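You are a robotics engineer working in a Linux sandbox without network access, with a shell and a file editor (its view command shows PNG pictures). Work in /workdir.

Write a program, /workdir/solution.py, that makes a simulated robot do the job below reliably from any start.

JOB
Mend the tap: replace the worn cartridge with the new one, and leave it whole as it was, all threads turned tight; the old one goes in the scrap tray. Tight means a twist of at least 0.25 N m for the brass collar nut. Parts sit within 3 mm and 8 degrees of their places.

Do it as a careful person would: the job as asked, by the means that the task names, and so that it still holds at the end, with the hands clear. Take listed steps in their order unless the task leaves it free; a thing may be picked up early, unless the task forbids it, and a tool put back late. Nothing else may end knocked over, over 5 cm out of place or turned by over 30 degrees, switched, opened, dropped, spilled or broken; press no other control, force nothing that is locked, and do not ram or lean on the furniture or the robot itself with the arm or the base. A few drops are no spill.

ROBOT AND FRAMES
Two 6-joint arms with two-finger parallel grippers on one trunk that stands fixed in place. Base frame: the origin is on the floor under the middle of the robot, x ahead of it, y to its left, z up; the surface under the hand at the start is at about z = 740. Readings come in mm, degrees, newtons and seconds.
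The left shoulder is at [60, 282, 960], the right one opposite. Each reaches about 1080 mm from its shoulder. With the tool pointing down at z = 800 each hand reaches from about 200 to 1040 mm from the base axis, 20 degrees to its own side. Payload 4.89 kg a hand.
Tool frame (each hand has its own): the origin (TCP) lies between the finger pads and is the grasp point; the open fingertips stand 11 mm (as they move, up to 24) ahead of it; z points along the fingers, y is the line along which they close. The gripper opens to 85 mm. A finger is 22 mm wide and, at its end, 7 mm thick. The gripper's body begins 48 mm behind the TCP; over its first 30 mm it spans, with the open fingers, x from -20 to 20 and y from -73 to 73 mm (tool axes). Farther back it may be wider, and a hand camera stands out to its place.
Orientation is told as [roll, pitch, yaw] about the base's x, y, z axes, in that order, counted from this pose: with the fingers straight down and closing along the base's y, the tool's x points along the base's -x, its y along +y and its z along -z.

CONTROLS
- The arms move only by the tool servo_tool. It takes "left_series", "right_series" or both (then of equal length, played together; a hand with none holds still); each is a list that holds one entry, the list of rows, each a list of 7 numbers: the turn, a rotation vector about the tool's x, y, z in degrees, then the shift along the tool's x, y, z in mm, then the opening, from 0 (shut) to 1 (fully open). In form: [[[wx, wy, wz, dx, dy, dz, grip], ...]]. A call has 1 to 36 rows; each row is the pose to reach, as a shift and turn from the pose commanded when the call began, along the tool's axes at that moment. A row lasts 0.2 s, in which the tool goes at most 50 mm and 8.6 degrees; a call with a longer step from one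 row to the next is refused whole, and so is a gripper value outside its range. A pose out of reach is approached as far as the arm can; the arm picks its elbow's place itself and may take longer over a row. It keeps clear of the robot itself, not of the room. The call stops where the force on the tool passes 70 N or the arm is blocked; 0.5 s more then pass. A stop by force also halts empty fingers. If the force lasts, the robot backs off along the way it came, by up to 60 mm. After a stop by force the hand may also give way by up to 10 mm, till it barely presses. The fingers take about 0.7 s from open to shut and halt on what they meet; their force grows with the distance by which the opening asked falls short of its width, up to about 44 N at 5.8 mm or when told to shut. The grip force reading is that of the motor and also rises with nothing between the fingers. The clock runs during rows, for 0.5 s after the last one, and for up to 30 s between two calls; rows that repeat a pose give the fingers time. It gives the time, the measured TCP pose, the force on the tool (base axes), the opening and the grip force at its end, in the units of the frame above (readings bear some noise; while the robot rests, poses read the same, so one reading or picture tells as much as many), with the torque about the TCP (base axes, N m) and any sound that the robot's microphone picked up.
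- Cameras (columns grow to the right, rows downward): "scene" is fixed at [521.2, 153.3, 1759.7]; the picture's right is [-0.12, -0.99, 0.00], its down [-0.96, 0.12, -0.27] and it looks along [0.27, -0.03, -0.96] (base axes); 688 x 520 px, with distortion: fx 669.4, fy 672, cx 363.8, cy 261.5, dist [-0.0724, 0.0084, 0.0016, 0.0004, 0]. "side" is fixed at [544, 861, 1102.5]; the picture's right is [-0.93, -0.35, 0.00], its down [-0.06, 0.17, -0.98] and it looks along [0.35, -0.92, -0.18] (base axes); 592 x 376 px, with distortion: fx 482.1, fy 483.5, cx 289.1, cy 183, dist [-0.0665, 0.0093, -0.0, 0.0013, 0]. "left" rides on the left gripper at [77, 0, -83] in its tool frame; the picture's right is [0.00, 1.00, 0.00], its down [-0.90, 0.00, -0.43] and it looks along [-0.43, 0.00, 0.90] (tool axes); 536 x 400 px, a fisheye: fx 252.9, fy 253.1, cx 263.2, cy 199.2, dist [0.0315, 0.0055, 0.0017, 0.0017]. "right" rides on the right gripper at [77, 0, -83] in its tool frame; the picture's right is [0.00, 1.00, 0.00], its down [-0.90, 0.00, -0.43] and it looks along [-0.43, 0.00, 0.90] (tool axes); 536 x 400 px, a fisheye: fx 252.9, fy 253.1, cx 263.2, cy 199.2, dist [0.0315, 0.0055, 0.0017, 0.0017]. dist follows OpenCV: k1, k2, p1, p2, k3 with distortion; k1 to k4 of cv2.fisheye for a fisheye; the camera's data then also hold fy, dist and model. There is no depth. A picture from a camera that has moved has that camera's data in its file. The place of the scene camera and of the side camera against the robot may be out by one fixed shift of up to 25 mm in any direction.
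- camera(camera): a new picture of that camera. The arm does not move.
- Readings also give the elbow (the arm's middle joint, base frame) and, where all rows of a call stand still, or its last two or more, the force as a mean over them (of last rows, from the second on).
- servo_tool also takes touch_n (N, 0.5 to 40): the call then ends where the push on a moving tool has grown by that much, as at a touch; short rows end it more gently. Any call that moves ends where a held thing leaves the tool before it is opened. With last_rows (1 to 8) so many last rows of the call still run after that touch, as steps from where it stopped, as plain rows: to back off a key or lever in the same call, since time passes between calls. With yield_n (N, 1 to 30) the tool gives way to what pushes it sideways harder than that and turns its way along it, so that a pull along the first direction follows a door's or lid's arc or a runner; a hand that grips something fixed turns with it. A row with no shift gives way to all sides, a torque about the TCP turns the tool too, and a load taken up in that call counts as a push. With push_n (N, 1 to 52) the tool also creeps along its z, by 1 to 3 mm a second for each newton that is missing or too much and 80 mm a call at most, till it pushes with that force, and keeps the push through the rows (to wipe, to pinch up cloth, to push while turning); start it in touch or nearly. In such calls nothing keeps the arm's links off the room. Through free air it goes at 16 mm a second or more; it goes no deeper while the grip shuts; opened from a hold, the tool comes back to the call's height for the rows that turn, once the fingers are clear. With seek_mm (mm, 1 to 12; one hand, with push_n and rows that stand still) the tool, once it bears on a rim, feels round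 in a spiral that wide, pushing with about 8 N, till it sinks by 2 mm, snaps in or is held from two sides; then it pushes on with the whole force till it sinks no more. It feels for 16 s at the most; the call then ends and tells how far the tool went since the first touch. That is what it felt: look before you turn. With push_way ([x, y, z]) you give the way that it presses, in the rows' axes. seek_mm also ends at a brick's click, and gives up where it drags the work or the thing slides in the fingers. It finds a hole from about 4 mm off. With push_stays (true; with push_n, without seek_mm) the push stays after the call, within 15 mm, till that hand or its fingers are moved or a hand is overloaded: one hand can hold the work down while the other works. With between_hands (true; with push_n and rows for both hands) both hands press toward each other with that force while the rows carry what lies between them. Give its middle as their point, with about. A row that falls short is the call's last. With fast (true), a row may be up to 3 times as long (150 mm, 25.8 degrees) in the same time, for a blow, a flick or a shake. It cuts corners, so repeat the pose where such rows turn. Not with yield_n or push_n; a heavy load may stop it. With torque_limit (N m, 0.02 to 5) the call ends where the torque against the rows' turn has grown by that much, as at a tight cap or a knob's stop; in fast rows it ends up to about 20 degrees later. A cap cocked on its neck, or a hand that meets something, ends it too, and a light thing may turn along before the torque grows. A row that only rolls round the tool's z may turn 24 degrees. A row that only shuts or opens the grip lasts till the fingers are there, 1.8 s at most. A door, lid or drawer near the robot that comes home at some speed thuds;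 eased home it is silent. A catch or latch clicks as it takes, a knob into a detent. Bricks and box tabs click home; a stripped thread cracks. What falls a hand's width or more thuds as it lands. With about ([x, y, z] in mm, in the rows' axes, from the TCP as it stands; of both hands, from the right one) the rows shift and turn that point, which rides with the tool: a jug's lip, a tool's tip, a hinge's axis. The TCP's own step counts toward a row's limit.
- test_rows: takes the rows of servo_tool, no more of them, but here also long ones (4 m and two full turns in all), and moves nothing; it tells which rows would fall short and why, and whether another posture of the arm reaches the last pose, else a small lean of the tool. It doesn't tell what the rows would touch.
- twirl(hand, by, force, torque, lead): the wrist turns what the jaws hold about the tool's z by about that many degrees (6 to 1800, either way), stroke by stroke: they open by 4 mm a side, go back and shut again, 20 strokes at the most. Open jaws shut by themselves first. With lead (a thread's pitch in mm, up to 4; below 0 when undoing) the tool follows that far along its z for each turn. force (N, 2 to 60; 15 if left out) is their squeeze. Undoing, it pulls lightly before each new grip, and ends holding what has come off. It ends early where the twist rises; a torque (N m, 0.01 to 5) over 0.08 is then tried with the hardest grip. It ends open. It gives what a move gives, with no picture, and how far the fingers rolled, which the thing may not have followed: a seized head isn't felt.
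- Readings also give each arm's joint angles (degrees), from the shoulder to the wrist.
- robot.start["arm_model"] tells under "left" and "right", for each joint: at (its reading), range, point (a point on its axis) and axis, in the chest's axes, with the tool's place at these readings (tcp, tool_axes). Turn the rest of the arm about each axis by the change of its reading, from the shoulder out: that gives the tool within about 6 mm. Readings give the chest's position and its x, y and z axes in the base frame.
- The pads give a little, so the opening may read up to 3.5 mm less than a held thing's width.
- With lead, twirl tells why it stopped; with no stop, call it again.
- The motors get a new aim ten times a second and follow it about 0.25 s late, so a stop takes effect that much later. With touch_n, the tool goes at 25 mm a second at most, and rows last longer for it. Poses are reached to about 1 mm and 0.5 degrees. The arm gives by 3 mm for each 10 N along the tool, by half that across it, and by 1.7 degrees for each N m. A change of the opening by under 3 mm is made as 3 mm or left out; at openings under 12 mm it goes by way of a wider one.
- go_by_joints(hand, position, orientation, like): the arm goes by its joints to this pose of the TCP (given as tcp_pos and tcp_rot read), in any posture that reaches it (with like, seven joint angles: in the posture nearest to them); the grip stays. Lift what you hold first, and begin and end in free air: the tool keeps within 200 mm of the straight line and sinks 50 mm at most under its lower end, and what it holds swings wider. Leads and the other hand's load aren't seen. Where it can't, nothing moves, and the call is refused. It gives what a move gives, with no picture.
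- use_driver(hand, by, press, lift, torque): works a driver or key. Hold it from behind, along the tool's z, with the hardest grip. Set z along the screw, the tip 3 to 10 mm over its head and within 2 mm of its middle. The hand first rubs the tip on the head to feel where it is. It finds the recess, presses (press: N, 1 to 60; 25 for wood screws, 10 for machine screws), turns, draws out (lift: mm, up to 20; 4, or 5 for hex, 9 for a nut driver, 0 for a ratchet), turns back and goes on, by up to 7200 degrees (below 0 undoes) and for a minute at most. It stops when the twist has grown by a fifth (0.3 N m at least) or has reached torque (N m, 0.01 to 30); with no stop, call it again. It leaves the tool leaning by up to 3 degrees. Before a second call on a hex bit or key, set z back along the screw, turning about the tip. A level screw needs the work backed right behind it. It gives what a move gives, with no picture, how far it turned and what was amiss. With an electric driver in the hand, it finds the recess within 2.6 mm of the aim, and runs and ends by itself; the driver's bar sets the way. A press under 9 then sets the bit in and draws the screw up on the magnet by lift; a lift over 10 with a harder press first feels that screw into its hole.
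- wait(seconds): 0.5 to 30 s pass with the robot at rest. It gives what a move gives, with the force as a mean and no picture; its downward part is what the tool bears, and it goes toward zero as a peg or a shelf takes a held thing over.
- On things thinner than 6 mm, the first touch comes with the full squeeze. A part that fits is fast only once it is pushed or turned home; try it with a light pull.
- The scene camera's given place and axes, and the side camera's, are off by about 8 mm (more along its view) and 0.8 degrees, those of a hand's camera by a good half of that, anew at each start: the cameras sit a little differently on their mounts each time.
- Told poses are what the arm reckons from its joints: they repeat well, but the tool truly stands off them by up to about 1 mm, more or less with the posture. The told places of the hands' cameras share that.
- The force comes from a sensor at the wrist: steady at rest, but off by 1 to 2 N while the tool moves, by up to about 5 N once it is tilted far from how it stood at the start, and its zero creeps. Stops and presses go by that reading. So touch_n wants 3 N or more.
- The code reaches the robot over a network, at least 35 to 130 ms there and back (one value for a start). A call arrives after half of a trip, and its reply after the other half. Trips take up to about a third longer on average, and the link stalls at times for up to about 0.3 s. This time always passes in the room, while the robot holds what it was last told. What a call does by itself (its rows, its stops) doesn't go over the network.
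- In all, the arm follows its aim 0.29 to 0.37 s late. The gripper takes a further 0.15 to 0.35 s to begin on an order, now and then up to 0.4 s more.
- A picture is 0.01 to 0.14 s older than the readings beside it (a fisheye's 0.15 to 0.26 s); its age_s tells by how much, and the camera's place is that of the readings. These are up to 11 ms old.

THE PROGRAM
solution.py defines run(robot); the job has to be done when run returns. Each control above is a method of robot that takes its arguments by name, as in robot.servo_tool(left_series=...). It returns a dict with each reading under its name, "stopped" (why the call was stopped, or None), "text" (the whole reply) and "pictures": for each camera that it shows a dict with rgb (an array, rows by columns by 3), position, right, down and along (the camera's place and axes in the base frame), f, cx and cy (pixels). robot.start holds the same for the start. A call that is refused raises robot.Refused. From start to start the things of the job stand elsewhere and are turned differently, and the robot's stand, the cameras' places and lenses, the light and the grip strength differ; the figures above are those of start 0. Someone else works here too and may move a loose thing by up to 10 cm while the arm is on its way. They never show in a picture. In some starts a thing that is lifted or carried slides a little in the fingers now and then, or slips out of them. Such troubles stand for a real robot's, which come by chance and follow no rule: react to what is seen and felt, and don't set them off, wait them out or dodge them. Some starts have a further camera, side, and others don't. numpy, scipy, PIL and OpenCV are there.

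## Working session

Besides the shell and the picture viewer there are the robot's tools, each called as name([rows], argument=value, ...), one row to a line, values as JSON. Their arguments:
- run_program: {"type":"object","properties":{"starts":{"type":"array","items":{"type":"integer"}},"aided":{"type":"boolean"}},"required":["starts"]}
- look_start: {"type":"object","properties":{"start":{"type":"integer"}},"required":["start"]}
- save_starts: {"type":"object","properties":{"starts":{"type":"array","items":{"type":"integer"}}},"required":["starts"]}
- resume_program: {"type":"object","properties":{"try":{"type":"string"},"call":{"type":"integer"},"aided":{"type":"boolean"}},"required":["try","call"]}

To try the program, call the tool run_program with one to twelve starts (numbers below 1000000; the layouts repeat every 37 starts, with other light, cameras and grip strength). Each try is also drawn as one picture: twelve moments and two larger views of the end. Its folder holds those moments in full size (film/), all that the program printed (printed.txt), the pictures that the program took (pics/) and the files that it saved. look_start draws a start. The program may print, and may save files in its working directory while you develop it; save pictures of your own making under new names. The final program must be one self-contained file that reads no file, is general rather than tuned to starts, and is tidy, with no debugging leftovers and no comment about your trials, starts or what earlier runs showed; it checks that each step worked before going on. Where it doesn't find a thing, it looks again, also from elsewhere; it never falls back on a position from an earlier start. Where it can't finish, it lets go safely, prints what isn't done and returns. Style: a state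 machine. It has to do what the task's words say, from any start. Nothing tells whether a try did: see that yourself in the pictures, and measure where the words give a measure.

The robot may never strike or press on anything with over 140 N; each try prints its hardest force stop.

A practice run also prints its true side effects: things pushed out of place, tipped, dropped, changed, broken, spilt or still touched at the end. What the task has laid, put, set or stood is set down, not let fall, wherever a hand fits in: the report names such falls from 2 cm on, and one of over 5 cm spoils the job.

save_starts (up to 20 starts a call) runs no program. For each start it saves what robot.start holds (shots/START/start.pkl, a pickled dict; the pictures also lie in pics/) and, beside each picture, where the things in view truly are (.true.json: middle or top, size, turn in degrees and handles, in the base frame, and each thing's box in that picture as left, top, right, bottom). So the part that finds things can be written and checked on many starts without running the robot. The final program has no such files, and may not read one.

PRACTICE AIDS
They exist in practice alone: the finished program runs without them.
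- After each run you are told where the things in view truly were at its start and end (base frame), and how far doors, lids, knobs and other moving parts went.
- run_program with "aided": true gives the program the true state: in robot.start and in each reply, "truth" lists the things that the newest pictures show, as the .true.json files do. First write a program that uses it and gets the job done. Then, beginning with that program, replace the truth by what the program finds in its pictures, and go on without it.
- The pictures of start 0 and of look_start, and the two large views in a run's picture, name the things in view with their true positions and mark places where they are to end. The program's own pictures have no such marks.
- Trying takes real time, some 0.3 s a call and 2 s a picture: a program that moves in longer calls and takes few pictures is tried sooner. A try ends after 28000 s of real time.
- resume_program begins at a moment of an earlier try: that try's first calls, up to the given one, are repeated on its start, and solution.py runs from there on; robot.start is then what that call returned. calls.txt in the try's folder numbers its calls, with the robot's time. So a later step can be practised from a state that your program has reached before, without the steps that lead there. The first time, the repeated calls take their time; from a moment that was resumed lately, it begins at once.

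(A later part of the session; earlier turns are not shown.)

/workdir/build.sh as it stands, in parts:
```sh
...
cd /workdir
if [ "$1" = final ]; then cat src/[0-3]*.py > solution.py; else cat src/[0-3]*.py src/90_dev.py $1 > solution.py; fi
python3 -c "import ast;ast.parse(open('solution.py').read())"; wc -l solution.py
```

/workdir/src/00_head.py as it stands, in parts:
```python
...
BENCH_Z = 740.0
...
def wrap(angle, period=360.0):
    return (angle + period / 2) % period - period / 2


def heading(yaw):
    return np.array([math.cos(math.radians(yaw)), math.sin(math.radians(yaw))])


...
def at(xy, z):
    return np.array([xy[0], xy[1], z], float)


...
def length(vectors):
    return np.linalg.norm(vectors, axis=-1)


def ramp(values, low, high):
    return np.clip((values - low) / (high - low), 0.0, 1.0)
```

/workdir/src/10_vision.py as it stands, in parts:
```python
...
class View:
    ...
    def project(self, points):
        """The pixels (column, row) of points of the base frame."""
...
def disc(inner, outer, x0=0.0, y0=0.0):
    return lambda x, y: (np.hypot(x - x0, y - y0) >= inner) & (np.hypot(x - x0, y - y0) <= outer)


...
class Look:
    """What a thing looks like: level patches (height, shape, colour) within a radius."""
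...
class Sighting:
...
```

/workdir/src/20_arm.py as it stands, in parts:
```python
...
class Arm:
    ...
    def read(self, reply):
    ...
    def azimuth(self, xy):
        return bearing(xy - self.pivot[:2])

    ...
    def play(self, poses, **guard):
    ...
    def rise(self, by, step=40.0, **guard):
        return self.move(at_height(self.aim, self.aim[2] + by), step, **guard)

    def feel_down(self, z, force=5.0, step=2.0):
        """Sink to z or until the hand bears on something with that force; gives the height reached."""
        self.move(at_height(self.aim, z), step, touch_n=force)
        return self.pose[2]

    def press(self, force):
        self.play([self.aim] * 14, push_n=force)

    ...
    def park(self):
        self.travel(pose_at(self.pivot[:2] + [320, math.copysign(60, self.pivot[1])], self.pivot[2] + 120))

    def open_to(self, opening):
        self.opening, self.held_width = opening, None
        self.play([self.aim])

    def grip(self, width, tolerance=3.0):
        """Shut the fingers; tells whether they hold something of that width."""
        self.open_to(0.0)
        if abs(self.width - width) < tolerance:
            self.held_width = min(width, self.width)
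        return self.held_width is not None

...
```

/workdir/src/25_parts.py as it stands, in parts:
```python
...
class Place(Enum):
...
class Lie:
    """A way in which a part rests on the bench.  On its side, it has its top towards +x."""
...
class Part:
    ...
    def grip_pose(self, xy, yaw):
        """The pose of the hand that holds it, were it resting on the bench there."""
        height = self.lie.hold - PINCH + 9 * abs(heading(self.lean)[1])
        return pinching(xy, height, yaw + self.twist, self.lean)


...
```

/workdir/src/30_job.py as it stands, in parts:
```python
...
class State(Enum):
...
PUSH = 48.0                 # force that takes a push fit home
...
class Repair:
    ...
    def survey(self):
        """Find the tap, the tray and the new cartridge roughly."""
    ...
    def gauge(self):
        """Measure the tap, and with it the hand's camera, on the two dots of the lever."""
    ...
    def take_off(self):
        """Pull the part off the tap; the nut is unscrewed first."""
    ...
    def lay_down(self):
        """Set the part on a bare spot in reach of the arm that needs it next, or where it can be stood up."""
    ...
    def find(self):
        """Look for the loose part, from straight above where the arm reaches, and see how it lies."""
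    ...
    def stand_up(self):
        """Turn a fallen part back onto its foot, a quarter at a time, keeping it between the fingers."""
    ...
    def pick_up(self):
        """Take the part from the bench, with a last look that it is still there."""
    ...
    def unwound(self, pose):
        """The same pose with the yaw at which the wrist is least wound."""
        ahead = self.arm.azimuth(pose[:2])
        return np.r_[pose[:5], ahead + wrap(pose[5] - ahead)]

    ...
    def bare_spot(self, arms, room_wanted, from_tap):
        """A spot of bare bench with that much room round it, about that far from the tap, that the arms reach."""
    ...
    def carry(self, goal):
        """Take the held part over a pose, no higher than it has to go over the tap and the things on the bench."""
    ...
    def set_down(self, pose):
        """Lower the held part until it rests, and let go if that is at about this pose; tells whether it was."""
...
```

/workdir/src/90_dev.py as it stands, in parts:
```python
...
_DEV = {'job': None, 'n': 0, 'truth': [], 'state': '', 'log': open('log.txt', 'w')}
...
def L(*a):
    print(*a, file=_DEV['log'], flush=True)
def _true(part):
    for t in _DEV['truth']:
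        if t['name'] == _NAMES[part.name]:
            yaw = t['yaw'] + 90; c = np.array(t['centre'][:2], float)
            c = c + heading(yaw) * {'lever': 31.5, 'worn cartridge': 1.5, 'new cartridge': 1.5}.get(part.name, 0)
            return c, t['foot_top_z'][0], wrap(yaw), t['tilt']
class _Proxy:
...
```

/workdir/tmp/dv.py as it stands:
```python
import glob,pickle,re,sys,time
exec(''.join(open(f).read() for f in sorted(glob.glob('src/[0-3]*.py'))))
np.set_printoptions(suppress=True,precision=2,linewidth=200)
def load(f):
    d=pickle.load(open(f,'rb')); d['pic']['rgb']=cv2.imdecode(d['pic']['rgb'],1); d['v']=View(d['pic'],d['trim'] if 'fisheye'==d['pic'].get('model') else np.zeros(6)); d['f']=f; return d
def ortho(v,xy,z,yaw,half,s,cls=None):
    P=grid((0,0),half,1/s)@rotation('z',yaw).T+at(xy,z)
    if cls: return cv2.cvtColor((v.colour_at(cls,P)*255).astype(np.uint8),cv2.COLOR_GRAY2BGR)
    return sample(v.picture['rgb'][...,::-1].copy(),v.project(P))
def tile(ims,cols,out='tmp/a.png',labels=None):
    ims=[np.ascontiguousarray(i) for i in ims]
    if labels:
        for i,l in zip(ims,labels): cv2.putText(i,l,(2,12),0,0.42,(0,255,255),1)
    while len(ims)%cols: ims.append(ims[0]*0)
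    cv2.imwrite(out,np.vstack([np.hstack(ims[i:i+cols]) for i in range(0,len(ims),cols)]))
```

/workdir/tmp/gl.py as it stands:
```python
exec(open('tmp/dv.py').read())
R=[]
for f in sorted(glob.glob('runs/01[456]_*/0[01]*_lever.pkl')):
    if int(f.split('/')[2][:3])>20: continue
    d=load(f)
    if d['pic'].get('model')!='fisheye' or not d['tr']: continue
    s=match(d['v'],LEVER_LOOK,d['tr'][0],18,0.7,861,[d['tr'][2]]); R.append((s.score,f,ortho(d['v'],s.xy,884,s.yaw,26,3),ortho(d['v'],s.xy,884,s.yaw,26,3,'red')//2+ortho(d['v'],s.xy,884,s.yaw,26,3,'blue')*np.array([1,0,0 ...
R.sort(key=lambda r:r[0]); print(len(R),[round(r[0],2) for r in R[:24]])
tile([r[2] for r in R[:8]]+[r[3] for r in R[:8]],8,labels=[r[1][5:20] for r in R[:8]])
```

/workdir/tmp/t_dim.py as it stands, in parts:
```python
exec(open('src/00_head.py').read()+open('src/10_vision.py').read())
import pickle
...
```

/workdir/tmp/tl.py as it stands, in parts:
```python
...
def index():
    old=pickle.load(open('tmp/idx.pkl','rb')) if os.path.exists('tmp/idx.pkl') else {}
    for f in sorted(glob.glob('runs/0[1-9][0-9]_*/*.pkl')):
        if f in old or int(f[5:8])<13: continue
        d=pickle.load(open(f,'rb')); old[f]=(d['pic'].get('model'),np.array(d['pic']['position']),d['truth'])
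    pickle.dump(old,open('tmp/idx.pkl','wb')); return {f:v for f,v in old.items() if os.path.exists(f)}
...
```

```bash
cd /workdir && grep -B1 -A2 "left the tool" runs/016_start0/log.txt | sed 's/  */ /g'| cut -c1-200 | head -44; cat runs/016_start26/log.txt | grep -A1 "left the tool" | sed 's/  */ /g'| cut -c1-220
```

```text
253 t595 l press<check_seat {'push_n': 52.0} [839.9 198.8 882.2] [ 0.3 -0.9 6.9] F [-11 1 52] Tz 0.01 w 29.3 | part x0.1 y0.2 h54.2 yaw0 tilt0 foot828 {'heard': 'snap'}
254 t596 l travel<feel_foot [840.1 199.8 896.3] [0.2 0.1 6.9] F [ 1 0 -1] Tz 0.0 w 29.6 | part x-0.2 y-0.8 h68.3 yaw0 tilt0 foot828 stopped in row 2 (left hand): the held thing left the tool 
== TAKE_OFF dome cover
255 t597 l travel<feel_foot [840.4 199.9 925.8] [0.2 0.1 6.9] F [ 1 0 -1] Tz 0.0 w 29.6 | part x-0.5 y-0.8 h97.8 yaw0 tilt0 foot828 
--
294 t683 l press<check_seat {'push_n': 52.0} [839.8 198.9 881.9] [ 0.2 -0.5 6.8] F [-11 3 53] Tz 0.01 w 30.4 | part x0.2 y0.1 h53.9 yaw-1 tilt0 foot828 {'heard': 'snap'}
295 t684 l travel<feel_foot [840.1 199.9 896.4] [0.1 0. 6.8] F [1 0 0] Tz 0.0 w 27.3 | part x-0.2 y-0.9 h68.4 yaw-1 tilt0 foot828 stopped in row 2 (left hand): the held thing left the tool 
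== TAKE_OFF dome cover
296 t685 l travel<feel_foot [839.7 200.4 925.3] [0.1 0.1 6.8] F [ 1 0 -1] Tz 0.01 w 30.4 | part x0.1 y-1.4 h97.3 yaw-1 tilt0 foot828 
--
306 t706 l carry<lay_down [780.1 374. 848.5] [0.1 0.1 6.8] F [1 0 0] Tz 0.02 w 53.9 | part x-0.1 y0.0 h23.5 yaw-1 tilt0 foot825 
307 t709 l set_down<lay_down {'touch_n': 6} [780. 373.7 803.7] [0.2 0.2 6.9] F [1 0 0] Tz 0.03 w 29.9 | part x-11.1 y32.9 h63.7 yaw-16 tilt0 foot740 stopped in row 10 (left hand): the held thing left 
== RECOVER dome cover
308 t710 l open_to<grip [780. 373.6 803.9] [0.2 0.2 6.9] F [1 0 0] Tz 0.03 w 0.0 | part x-11.1 y33.0 h63.9 yaw-16 tilt0 foot740 
--
340 t779 l press<check_seat {'push_n': 52.0} [839.9 198.7 881.8] [ 0.3 -0.5 6.7] F [-10 0 52] Tz 0.04 w 29.9 | part x0.1 y0.3 h53.8 yaw-18 tilt0 foot828 {'heard': 'snap'}
341 t780 l travel<feel_foot [839.8 199.7 896.8] [ 0.1 -0.1 6.7] F [ 1 0 -1] Tz 0.0 w 30.4 | part x0.1 y-0.7 h68.8 yaw-18 tilt0 foot828 stopped in row 2 (left hand): the held thing left the tool 
== TAKE_OFF dome cover
342 t781 l travel<feel_foot [839.7 199.6 925.7] [ 0.1 -0.1 6.7] F [ 2 0 -1] Tz 0.0 w 29.9 | part x0.2 y-0.6 h97.7 yaw-18 tilt0 foot828 
--
381 t864 l press<check_seat {'push_n': 52.0} [840.1 199. 881.7] [ 0.2 -0.8 6.7] F [-11 2 53] Tz 0.01 w 29.9 | part x-0.1 y0.0 h53.7 yaw-18 tilt0 foot828 {'heard': 'snap'}
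382 t866 l travel<feel_foot [840. 199.3 897.4] [0.2 0.1 6.7] F [1 0 0] Tz -0.01 w 29.9 | part x-0.0 y-0.3 h69.4 yaw-18 tilt0 foot828 stopped in row 2 (left hand): the held thing left the tool 
== TAKE_OFF dome cover
383 t866 l travel<feel_foot [840. 199.3 925.5] [0.2 0.1 6.7] F [ 1 0 -1] Tz 0.0 w 29.9 | part x-0.0 y-0.3 h97.5 yaw-18 tilt0 foot828 
--
422 t951 l press<check_seat {'push_n': 52.0} [840.2 199.1 881. ] [ 0.3 -0.7 6.7] F [-10 2 51] Tz 0.0 w 33.9 | part x-0.2 y-0.1 h53.0 yaw-19 tilt0 foot828 {'heard': 'snap'}
423 t952 l travel<feel_foot [840.5 199.5 897.4] [0. 0.2 6.7] F [1 0 0] Tz -0.01 w 32.8 | part x-0.6 y-0.4 h69.4 yaw-19 tilt0 foot828 stopped in row 2 (left hand): the held thing left the tool 
== TAKE_OFF dome cover
424 t953 l travel<feel_foot [841.1 199.4 926.3] [0. 0.2 6.7] F [ 0 0 -1] Tz -0.01 w 30.4 | part x-1.1 y-0.3 h98.3 yaw-19 tilt0 foot828 
--
461 t1035 l press<check_seat {'push_n': 52.0} [839.3 198.7 881.6] [ 0.3 -0.6 6.7] F [-11 2 53] Tz 0.02 w 29.6 | part x0.7 y0.2 h53.6 yaw-18 tilt0 foot828 {'heard': 'snap'}
462 t1036 l travel<feel_foot [840.6 200. 896.3] [ 0.1 -0.1 6.8] F [2 1 0] Tz -0.01 w 27.3 | part x-0.7 y-0.9 h68.3 yaw-18 tilt0 foot828 stopped in row 2 (left hand): the held thing left the tool 
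== TAKE_OFF dome cover
463 t1037 l travel<feel_foot [840.2 200. 925.4] [ 0.1 -0.2 6.8] F [ 1 1 -1] Tz -0.01 w 30.4 | part x-0.3 y-1.0 h97.4 yaw-18 tilt0 foot828 
--
502 t1122 l press<check_seat {'push_n': 52.0} [839.8 199.1 881.7] [ 0.2 -0.8 6.6] F [-12 3 53] Tz -0.01 w 29.9 | part x0.2 y-0.1 h53.7 yaw-18 tilt0 foot828 {'heard': 'snap'}
503 t1123 l travel<feel_foot [840.5 199.5 896.3] [0.3 0.2 6.7] F [ 1 1 -1] Tz -0.01 w 30.4 | part x-0.6 y-0.4 h68.3 yaw-18 tilt0 foot828 stopped in row 2 (left hand): the held thing left the tool 
== TAKE_OFF dome cover
504 t1124 l travel<feel_foot [841. 199.7 926. ] [0.3 0.1 6.7] F [ 0 0 -1] Tz -0.01 w 29.9 | part x-1.1 y-0.6 h98.0 yaw-18 tilt0 foot828 
--
543 t1209 l press<check_seat {'push_n': 52.0} [839.9 199.2 882.2] [ 0. -0.7 6.7] F [-12 4 54] Tz -0.03 w 28.1 | part x0.1 y-0.2 h54.2 yaw-18 tilt0 foot828 {'heard': 'snap'}
544 t1211 l travel<feel_foot [840. 198.9 895.6] [-0.1 -0.1 6.7] F [0 1 0] Tz -0.02 w 28.1 | part x0.0 y0.1 h67.6 yaw-18 tilt0 foot828 stopped in row 2 (left hand): the held thing left the tool 
== TAKE_OFF dome cover
545 t1212 l travel<feel_foot [839.6 198.9 926.3] [-0.1 -0.1 6.7] F [0 0 0] Tz -0.02 w 30.7 | part x0.4 y0.1 h98.3 yaw-18 tilt0 foot828 
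103 t211 l rise<take_off [756.1 9. 893.6] [ 0.1 0.2 119.4] F [0 0 0] Tz 0.02 w 30.0 stopped in row 11 (left hand): the held thing left the tool 
== RECOVER collar nut
--
136 t281 l rise<take_off [756.1 8.3 884.6] [-0.1 0. -4.6] F [ 0 0 -1] Tz 0.0 w 9.1 stopped in row 8 (left hand): the held thing left the tool 
== RECOVER worn cartridge
```

```bash
cd /workdir && cat > ed.py <<'E'
def sub(f,*pairs):
    f='/workdir/src/'+{'h':'00_head.py','v':'10_vision.py','a':'20_arm.py','p':'25_parts.py','j':'30_job.py','d':'90_dev.py'}[f]
    s=open(f).read()
    for a,b in zip(pairs[::2],pairs[1::2]):
        assert s.count(a)==1,(s.count(a),a)
        s=s.replace(a,b)
    open(f,'w').write(s)
E
python3 - <<'E'
from ed import sub
sub('v','''    classes.update({f"not''','''    tint = redness - blueness
    tint -= cv2.GaussianBlur(tint, (0, 0), 6)
    classes["red dot"] = ramp(tint, 0.05, 0.25) * ramp(redness, 0.3, 0.5) * ramp(blueness, -0.5, -0.25)
    classes["blue dot"] = ramp(-tint, 0.05, 0.25) * ramp(blueness - redness, -0.1, 0.1)
    classes["plain"] = 1 - ramp(abs(tint), 0.08, 0.2)
    classes.update({f"not''',
'''LEVER_LOOK = Look(28, 360, [
    (23, disc(0, 2, 4, 4), "red"), (23, disc(0, 2, 4, -4), "blue"), (23, disc(3.5, 6, 4, 4), "not red"),
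    (23, disc(10, 19), "not brass"), (23, disc(10, 19), "not blue")])''','''LEVER_LOOK = Look(22, 360, [
    (23, disc(0, 2, 4, 4), "red dot"), (23, disc(0, 2, 4, -4), "blue dot"), (23, disc(4, 6, 4, 4), "plain"),
    (23, disc(4, 6, 4, -4), "plain"), (23, disc(11, 19), "plain")])''',
'''("red", "blue", "brass", "warm")''','''("red", "blue", "warm")''',
'''    return 1 - share if kind == "no outline" else share''','''    return {"outline": share / 0.7, "no outline": 1 - share}.get(kind, share)''',
'''at each place, from 0 to 1."""''','''at each place; about 1 where it fits."""''',
'''        mean = float(score[peak]) ** (1 / len(maps))
        if mean > best.score:
            best = Sighting(places[peak][:2], wrap(yaw), mean)''','''        if np.cbrt(score[peak]) > best.score:
            best = Sighting(places[peak][:2], wrap(yaw), float(np.cbrt(score[peak])))''')
sub('a','''        self.play([self.aim] * 14, push_n=force)
''','''        self.play([self.aim] * 14, push_n=force)
        self.rise(12, 4.0)
''')
sub('p','radius=27, feeler=30','radius=27, feeler=28')
sub('j','''        if part.push_fit:
            arm.press(PUSH)
''','''        if part.push_fit:
            arm.feel_down(min(home[2], arm.aim[2]) - 14, 30.0, 1.5)
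''','arm.press(52.0)','arm.press(PUSH)','PUSH = 48.0 ','PUSH = 52.0 ',
'''        if part.place is Place.HAND and arm.grip(30.0, 27.0):
''','''        aloft = length(arm.pose[:2] - self.tap.xy) > 30 and arm.pose[2] > BENCH_Z + part.lie.hold + 35
        if part.place is Place.HAND and aloft and arm.grip(30.0, 27.0):
''','''for seen in hubs[1:]) < 0.5''','''for seen in hubs[1:]) < 0.3''')
E
cat > exp11.py <<'E'

def run(robot):
    job=_DEV['job']=Repair(_Proxy(robot)); job.survey(); job.gauge(); arm=job.arm
    def tell(w): tr=_true(job.part); L('EXP',job.part.name.split()[0],w,tr and ('tilt',tr[3],'foot',tr[1]),'lie',job.part.lies.index(job.part.lie),_DEV['n'])
    def right(part):
        for _ in range(5):
            st=job.find(); tell('found '+st.name)
            if part.lie is part.upright: return
            if st is State.STAND_UP: job.stand_up()
            else:
                job.pick_up()
                if part.place is Place.HAND: job.lay_down()
    for part in job.parts:
      try:
        job.part=part; job.goal=Place.TAP; job.choices=1
        if part is job.worn: continue
        if part is job.new:
            job.find(); job.pick_up()
        else: job.take_off()
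        xy=job.turning_spot=job.bare_spot([job.arm],150,330); yaw=job.arm.azimuth(xy)+math.copysign(90,-job.arm.pivot[1])
        up=part.upright
        if part in (job.lever,job.new): yaw+=180
        pose=job.unwound(part.grip_pose(xy,yaw)); job.carry(pose); job.set_down(pose); part.xy,part.yaw=xy,yaw
        def knock(turns,width,shift=0,turn=0):
            part.xy=part.xy+shift*heading(part.yaw); part.yaw+=turn
            part.lie=Lie(up.look,up.height,width,up.hold,turns=turns); job.stand_up(); part.lie=up
        if part is job.lever:
            knock(((0,19,60),(9,60,15)),24.5,-38,180); right(part)
        elif part is job.new:
            knock(((0,16,17.5),),35); right(part)
        else:
            r=up.width/2
            knock(((0,15,r),),up.width); right(part)
            if part is not job.ring:
                part.yaw=yaw; knock(part.lies[1].turns,up.width); right(part)
        job.pick_up(); job.goal=Place.BENCH; job.lay_down()
      except (Dropped,Blocked,Stuck) as e:
        tell('EXC '+repr(e)); job.arm.open_to(80); part.place=Place.BENCH; part.xy=job.arm.pose[:2]
    job.arm.park()
E
./build.sh exp11.py; python3 tmp/gl.py
```

```text
1343 solution.py
174 [0.18, 0.2, 0.2, 0.21, 0.26, 0.3, 0.3, 0.33, 0.33, 0.33, 0.36, 0.47, 0.49, 0.49, 0.49, 0.49, 0.5, 0.5, 0.54, 0.55, 0.56, 0.56, 0.57, 0.57]
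```

run_program(starts=[3,34,13,12], aided=true)

```text
start 3: the program ran to its end; ended at 895 s after 435 calls; force stops 0; side effects: none; picture: runs/017_start3/film.png
truly, at the start (base frame, mm): new cartridge middle [531.0, 27.0, 775.0], turned -154.0 degrees; chrome dome cover middle [731.0, 117.0, 844.0], turned -91.0 degrees; chrome tap lever middle [699.0, 117.0, 875.0], turned -91.0 degrees; scrap tray inside top [755.0, -215.0, 744.0], turned -98.0 degrees; scrap tray middle [755.0, -215.0, 751.0], turned -98.0 degrees
truly, at the end (base frame, mm): new cartridge middle [733.0, 555.0, 758.0], turned 81.0 degrees; red stop ring middle [636.0, -44.0, 744.0], turned -92.0 degrees; brass collar nut middle [458.0, -121.0, 748.0], turned -100.0 degrees; chrome dome cover middle [791.0, 291.0, 756.0], turned 90.0 degrees; chrome tap lever middle [733.0, 377.0, 754.0], turned 2.0 degrees; worn cartridge middle [729.0, 117.0, 841.0], turned -91.0 degrees; scrap tray inside top [755.0, -215.0, 744.0], turned -98.0 degrees

start 34: the program ran to its end; ended at 1094 s after 482 calls; force stops 0; side effects: none; picture: runs/017_start34/film.png
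truly, at the start (base frame, mm): new cartridge middle [766.0, -232.0, 775.0], turned 123.0 degrees; chrome dome cover middle [748.0, -73.0, 844.0], turned -102.0 degrees; chrome tap lever middle [717.0, -67.0, 875.0], turned -102.0 degrees; scrap tray inside top [642.0, -359.0, 744.0], turned -73.0 degrees; scrap tray middle [642.0, -359.0, 751.0], turned -73.0 degrees
truly, at the end (base frame, mm): new cartridge middle [521.0, 117.0, 775.0], turned -104.0 degrees; red stop ring middle [634.0, 71.0, 744.0], turned -117.0 degrees; brass collar nut middle [543.0, -8.0, 748.0], turned 78.0 degrees; chrome dome cover middle [483.0, 94.0, 756.0], turned 52.0 degrees; chrome tap lever middle [477.0, 232.0, 754.0], turned -131.0 degrees; worn cartridge middle [747.0, -73.0, 841.0], turned -102.0 degrees; scrap tray inside top [642.0, -359.0, 744.0], turned -73.0 degrees; scrap tray middle [642.0, -359.0, 751.0], turned -73.0 degrees

start 13: the program ran to its end; ended at 1467 s after 698 calls; force stops 0; side effects: none; picture: runs/017_start13/film.png
truly, at the start (base frame, mm): new cartridge middle [737.0, 114.0, 775.0], turned 66.0 degrees; chrome dome cover middle [723.0, 278.0, 844.0], turned -85.0 degrees; chrome tap lever middle [692.0, 276.0, 875.0], turned -85.0 degrees; scrap tray inside top [652.0, -77.0, 744.0], turned -57.0 degrees; scrap tray middle [652.0, -77.0, 751.0], turned -57.0 degrees
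truly, at the end (base frame, mm):

start 12: the program ran to its end; ended at 1174 s after 571 calls; force stops 0; side effects: none; picture: runs/017_start12/film.png
truly, at the start (base frame, mm): new cartridge middle [714.0, 40.0, 775.0], turned 1.0 degrees; chrome dome cover middle [886.0, 82.0, 844.0], turned -92.0 degrees; chrome tap lever middle [855.0, 83.0, 875.0], turned -92.0 degrees; scrap tray inside top [794.0, -200.0, 744.0], turned 178.0 degrees; scrap tray middle [794.0, -200.0, 751.0], turned 178.0 degrees
truly, at the end (base frame, mm): new cartridge middle [585.0, -42.0, 785.0], turned -34.0 degrees; red stop ring middle [709.0, -219.0, 757.0], turned 169.0 degrees; brass collar nut middle [703.0, -126.0, 764.0], turned -32.0 degrees; chrome dome cover middle [828.0, 257.0, 756.0], turned -60.0 degrees; chrome tap lever middle [562.0, -72.0, 751.0], turned -41.0 degrees; worn cartridge middle [885.0, 82.0, 841.0], turned -92.0 degrees; scrap tray inside top [794.0, -200.0, 744.0], turned 178.0 degrees
```

```bash
cd /workdir && grep EXP runs/017*/log.txt | sed 's/runs\/017_//; s/\/log.txt:EXP//' | tr -d "(),'" | paste - -
```

```text
start12 lever EXC Stuckthe lever is not to be found tilt 177 foot 734.0 lie 0 89	start12 dome found PICK_UP tilt 16 foot 738.0 lie 0 120
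start12 dome found PICK_UP tilt 0 foot 740.0 lie 0 146	start12 stop found STAND_UP tilt 95 foot 751.0 lie 1 192
start12 stop found STAND_UP tilt 28 foot 750.0 lie 1 204	start12 stop found STAND_UP tilt 30 foot 751.0 lie 1 216
start12 stop found PICK_UP tilt 30 foot 751.0 lie 0 228	start12 collar found PICK_UP tilt 13 foot 738.0 lie 0 298
start12 collar found PICK_UP tilt 180 foot 740.0 lie 1 320	start12 collar found STAND_UP tilt 175 foot 748.0 lie 1 338
start12 collar found PICK_UP tilt 90 foot 733.0 lie 2 360	start12 collar found PICK_UP tilt 90 foot 733.0 lie 2 370
start12 collar found PICK_UP tilt 90 foot 733.0 lie 2 380	start12 new found STAND_UP tilt 76 foot 744.0 lie 1 538
start12 new found PICK_UP tilt 5 foot 748.0 lie 0 554	start13 lever found STAND_UP tilt 177 foot 734.0 lie 1 57
start13 lever EXC Stuckthe lever is not to be found tilt 90 foot 740.0 lie 1 101	start13 dome found STAND_UP None lie 1 136
start13 dome found STAND_UP tilt 180 foot 740.0 lie 1 158	start13 dome found PICK_UP tilt 180 foot 740.0 lie 1 180
start13 dome found STAND_UP tilt 180 foot 740.0 lie 1 198	start13 dome found PICK_UP tilt 180 foot 740.0 lie 1 220
start13 dome found PICK_UP tilt 180 foot 740.0 lie 1 257	start13 dome found STAND_UP None lie 1 275
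start13 dome found PICK_UP None lie 1 297	start13 dome found STAND_UP tilt 180 foot 740.0 lie 1 315
start13 dome found PICK_UP None lie 1 337	start13 stop found STAND_UP tilt 90 foot 741.0 lie 1 398
start13 stop found STAND_UP tilt 90 foot 741.0 lie 1 410	start13 stop found STAND_UP tilt 90 foot 740.0 lie 1 422
start13 stop found STAND_UP tilt 90 foot 740.0 lie 1 434	start13 stop found PICK_UP None lie 0 449
start13 collar found STAND_UP None lie 2 526	start13 collar found STAND_UP None lie 2 538
start13 collar found PICK_UP None lie 0 554	start13 collar found STAND_UP None lie 1 577
start13 collar found PICK_UP None lie 0 600	start13 new found PICK_UP None lie 1 648
start13 new found STAND_UP None lie 1 666	start13 new found PICK_UP None lie 0 682
start3 lever found PICK_UP tilt 0 foot 740.0 lie 0 85	start3 dome found STAND_UP tilt 180 foot 740.0 lie 1 131
start3 dome found PICK_UP tilt 0 foot 740.0 lie 0 154	start3 dome found PICK_UP tilt 180 foot 740.0 lie 1 176
start3 dome found PICK_UP tilt 180 foot 901.0 lie 2 246	start3 dome found PICK_UP tilt 0 foot 740.0 lie 0 271
start3 stop found PICK_UP tilt 0 foot 740.0 lie 0 313	start3 collar EXC Dropped tilt 0 foot 740.0 lie 0 369
start3 new found STAND_UP tilt 84 foot 737.0 lie 1 406	start3 new found PICK_UP tilt 0 foot 740.0 lie 0 422
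start3 new EXC Dropped tilt 90 foot 739.0 lie 0 432	start34 lever found STAND_UP tilt 177 foot 734.0 lie 1 58
start34 lever EXC Stuckthe lever is not to be found tilt 90 foot 740.0 lie 0 105	start34 dome found STAND_UP tilt 180 foot 740.0 lie 1 137
start34 dome found PICK_UP tilt 0 foot 740.0 lie 0 160	start34 dome found STAND_UP None lie 1 183
start34 dome found PICK_UP tilt 0 foot 740.0 lie 0 206	start34 stop found PICK_UP tilt 0 foot 740.0 lie 0 245
start34 collar found STAND_UP tilt 90 foot 740.0 lie 2 315	start34 collar found STAND_UP tilt 180 foot 740.0 lie 1 331
start34 collar found PICK_UP tilt 0 foot 740.0 lie 0 354	start34 collar found STAND_UP None lie 1 377
start34 collar found PICK_UP tilt 0 foot 740.0 lie 0 400	start34 new found STAND_UP tilt 84 foot 737.0 lie 1 449
start34 new found PICK_UP tilt 0 foot 740.0 lie 0 465	
```

```bash
cd /workdir && cat > ln <<'E'
#!/bin/bash
# ln dir from to [grep -v]
awk -v a=$2 -v b=$3 '$1+0>=a&&$2~/^t[0-9]/{f=1} $1+0>b&&$2~/^t[0-9]/{exit} f' runs/$1/log.txt | grep -v "${4:- look\|settle\|PIC\|travel<\|approach<}" | sed "s/np.float64//g; s/array//g; s/Sighting//; s/stopped in row [0-9]* (\w* hand): //; s/\(\.[0-9][0-9]\)[0-9]\+/\1/g; s/{'touch_n[^}]*}//; s/ t[0-9]* [lr] / /; s/Tz [-0-9.]* //; s/| part/|/; s/  */ /g" | cut -c1-${W:-190}
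E
chmod +x ln; ./ln 017_start34 58 80; echo; ./ln 017_start13 136 156; ./ln 017_start13 398 408
```

```text
 63 stand_up<right [579. 154.2 764.4] [ -0.1 52. -34.4] F [-1 0 0] w 45.2 | x13.8 y-4.6 h30.4 yaw-4 tilt177 foot734 
 64 open_to<grip [579. 154.1 764.3] [ -0.1 51.9 -34.5] F [0 0 1] w 27.3 | x13.5 y-1.2 h30.3 yaw-2 tilt177 foot734 
 65 rise<stand_up [578.7 154.4 777.1] [ -0.1 51.9 -34.4] F [-1 1 -2] w 27.3 | x13.9 y-1.3 h30.1 yaw-2 tilt177 foot747 
 66 stand_up<right [560.9 166.6 824.5] [ 0.3 -37.9 -34.6] F [ 1 1 -1] w 27.3 | x45.0 y-0.2 h71.5 yaw-0 tilt90 foot753 
 67 feel_down<stand_up [560.9 166.5 811.3] [ 0.3 -37.8 -34.6] F [1 1 1] w 27.3 | x44.9 y-0.1 h71.3 yaw-0 tilt90 foot740 TOUCH 
 68 open_to<stand_up [560.9 166.7 811.2] [ -0.1 -38.2 -34.4] F [1 1 0] w 28.9 | x44.4 y0.4 h71.2 yaw-1 tilt90 foot740 
 69 stand_up<right [586.4 149.5 810. ] [ 0.1 52. -34.4] F [-1 1 1] w 28.9 | x13.7 y0.2 h70.0 yaw-1 tilt90 foot740 
 70 stand_up<right [586.2 149.5 809.7] [ 0. 52.1 -34.4] F [-1 0 0] w 28.9 | x13.8 y0.3 h69.7 yaw-1 tilt90 foot740 
 71 open_to<grip [586.3 149.4 809.8] [ -0.1 52. -34.4] F [-1 0 1] w 27.6 | x14.3 y-0.5 h69.8 yaw-1 tilt90 foot740 
 72 open_to<stand_up [586.3 149.4 809.8] [ -0.1 52. -34.4] F [-1 0 0] w 44.5 | x14.0 y1.7 h69.8 yaw-1 tilt90 foot740 
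 73 stand_up<right [631.4 117.7 852.6] [ -0.1 52. -34.4] F [-1 0 0] w 44.5 | x-41.4 y1.0 h112.6 yaw-1 tilt90 foot740 
== FIND lever
 spot ['LEVER_LOOK'] (xy=([579.58, 172.14]), yaw=(120.0), score=0.44)
 spot ['LEVER_FLIPPED_LOOK'] (xy=([585.66, 140.51]), yaw=(-69.0), score=0.07)
 spot [] (xy=([706.89, 238.74]), yaw=(19.5), score=0.21)
 spot [] (xy=([711.89, 245.62]), yaw=(45.0), score=0.34)

141 stand_up<right [714.8 633.2 769.5] [ 0. 51.9 -74.3] F [0 1 0] w 74.0 
142 open_to<grip [714.8 633.2 769.6] [ 0. 51.9 -74.3] F [1 0 0] w 54.4 | x-13.4 y-0.2 h29.6 yaw-5 tilt180 foot740 
143 rise<stand_up [714.6 633.3 781.7] [ 0. 51.9 -74.3] F [ 1 1 -1] w 54.4 | x-13.2 y-0.0 h29.7 yaw-5 tilt180 foot752 
144 stand_up<right [708.9 654.9 791.5] [ 0. -38. -74.2] F [ 0 -1 2] w 54.4 | x13.5 y0.4 h41.5 yaw0 tilt90 foot750 
145 feel_down<stand_up [708.7 654.7 791.1] [ -0.1 -37.9 -74.2] F [0 0 1] w 54.4 | x13.1 y-0.3 h42.1 yaw0 tilt90 foot749 TOUCH 
146 open_to<stand_up [708.7 654.8 791.2] [ 0. -37.9 -74.2] F [0 0 1] w 58.5 | x43.0 y5.8 h57.2 yaw11 tilt156 foot734 
147 stand_up<right [715.8 629.4 777.1] [ 0.3 52.1 -73.8] F [0 0 0] w 58.5 | x20.8 y-1.7 h37.1 yaw13 tilt180 foot740 
148 stand_up<right [715.7 629.4 776.9] [ 0.3 52.1 -73.9] F [0 0 0] w 58.5 | x20.8 y-1.5 h36.9 yaw13 tilt180 foot740 
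149 open_to<grip [715.8 630. 778. ] [ 0.5 52.2 -73.8] F [-1 1 3] w 0.0 | x36.5 y0.0 h38.0 yaw15 tilt179 foot740 
150 open_to<stand_up [715.7 629.2 776.7] [ 0.2 51.8 -73.9] F [0 0 0] w 74.5 | x37.6 y-0.1 h36.7 yaw16 tilt180 foot740 
151 stand_up<right [730.7 576.2 819.5] [ 0.2 51.9 -74. ] F [ 0 0 -1] w 74.5 | x-17.4 y0.1 h79.5 yaw16 tilt180 foot740 
== FIND dome cover
 spot ['DOME_LOOK'] (xy=([726.36, 598.09]), yaw=(0.0), score=0.70)
 spot ['DOME_FLIPPED_LOOK'] (xy=([726.36, 593.09]), yaw=(0.0), score=0.82)
 spot ['DOME_EDGE_LOOK'] (xy=([768.96, 673.89]), yaw=(105.0), score=0.63)
403 stand_up<right [716.9 630.1 774.6] [ -0.3 52. 104.7] F [ 0 -1 3] w 53.6 | x-32.4 y-0.9 h33.6 yaw-179 tilt90 foot741 TOUCH 
404 open_to<grip [716.9 630.1 774.5] [ -0.2 52. 104.7] F [0 0 1] w 0.0 | x-32.4 y-0.9 h33.5 yaw-179 tilt90 foot741 
405 open_to<stand_up [716.9 630.1 774.6] [ -0.3 52. 104.7] F [0 0 1] w 54.1 | x-32.4 y-0.9 h33.6 yaw-179 tilt90 foot741 
406 stand_up<right [702.6 683.8 817.6] [ -0.3 52. 104.7] F [0 0 1] w 54.1 | x-88.0 y-1.1 h76.6 yaw-179 tilt90 foot741 
== FIND stop ring
```

```bash
cd /workdir && cat > tmp/sc.py <<'E'
exec(open('tmp/dv.py').read())
ims=[];lab=[]
for r in sys.argv[1:]:
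    d=load(sorted(glob.glob('runs/%s/*.pkl'%r))[0]); im=np.ascontiguousarray(d['pic']['rgb'][...,::-1])
    for l in open('runs/%s/log.txt'%r):
        if 'bare_spot' in l:
            xy=[float(x) for x in re.findall(r'-?[\d.]+',l)]; cv2.circle(im,tuple(d['v'].project(at(xy,740)).astype(int).tolist()),8,(0,255,255),2)
    ims.append(im); lab.append(r)
tile(ims,2,labels=lab)
E
python3 tmp/sc.py 017_start13 017_start12 017_start3 017_start34
```

```text
(no output)
```

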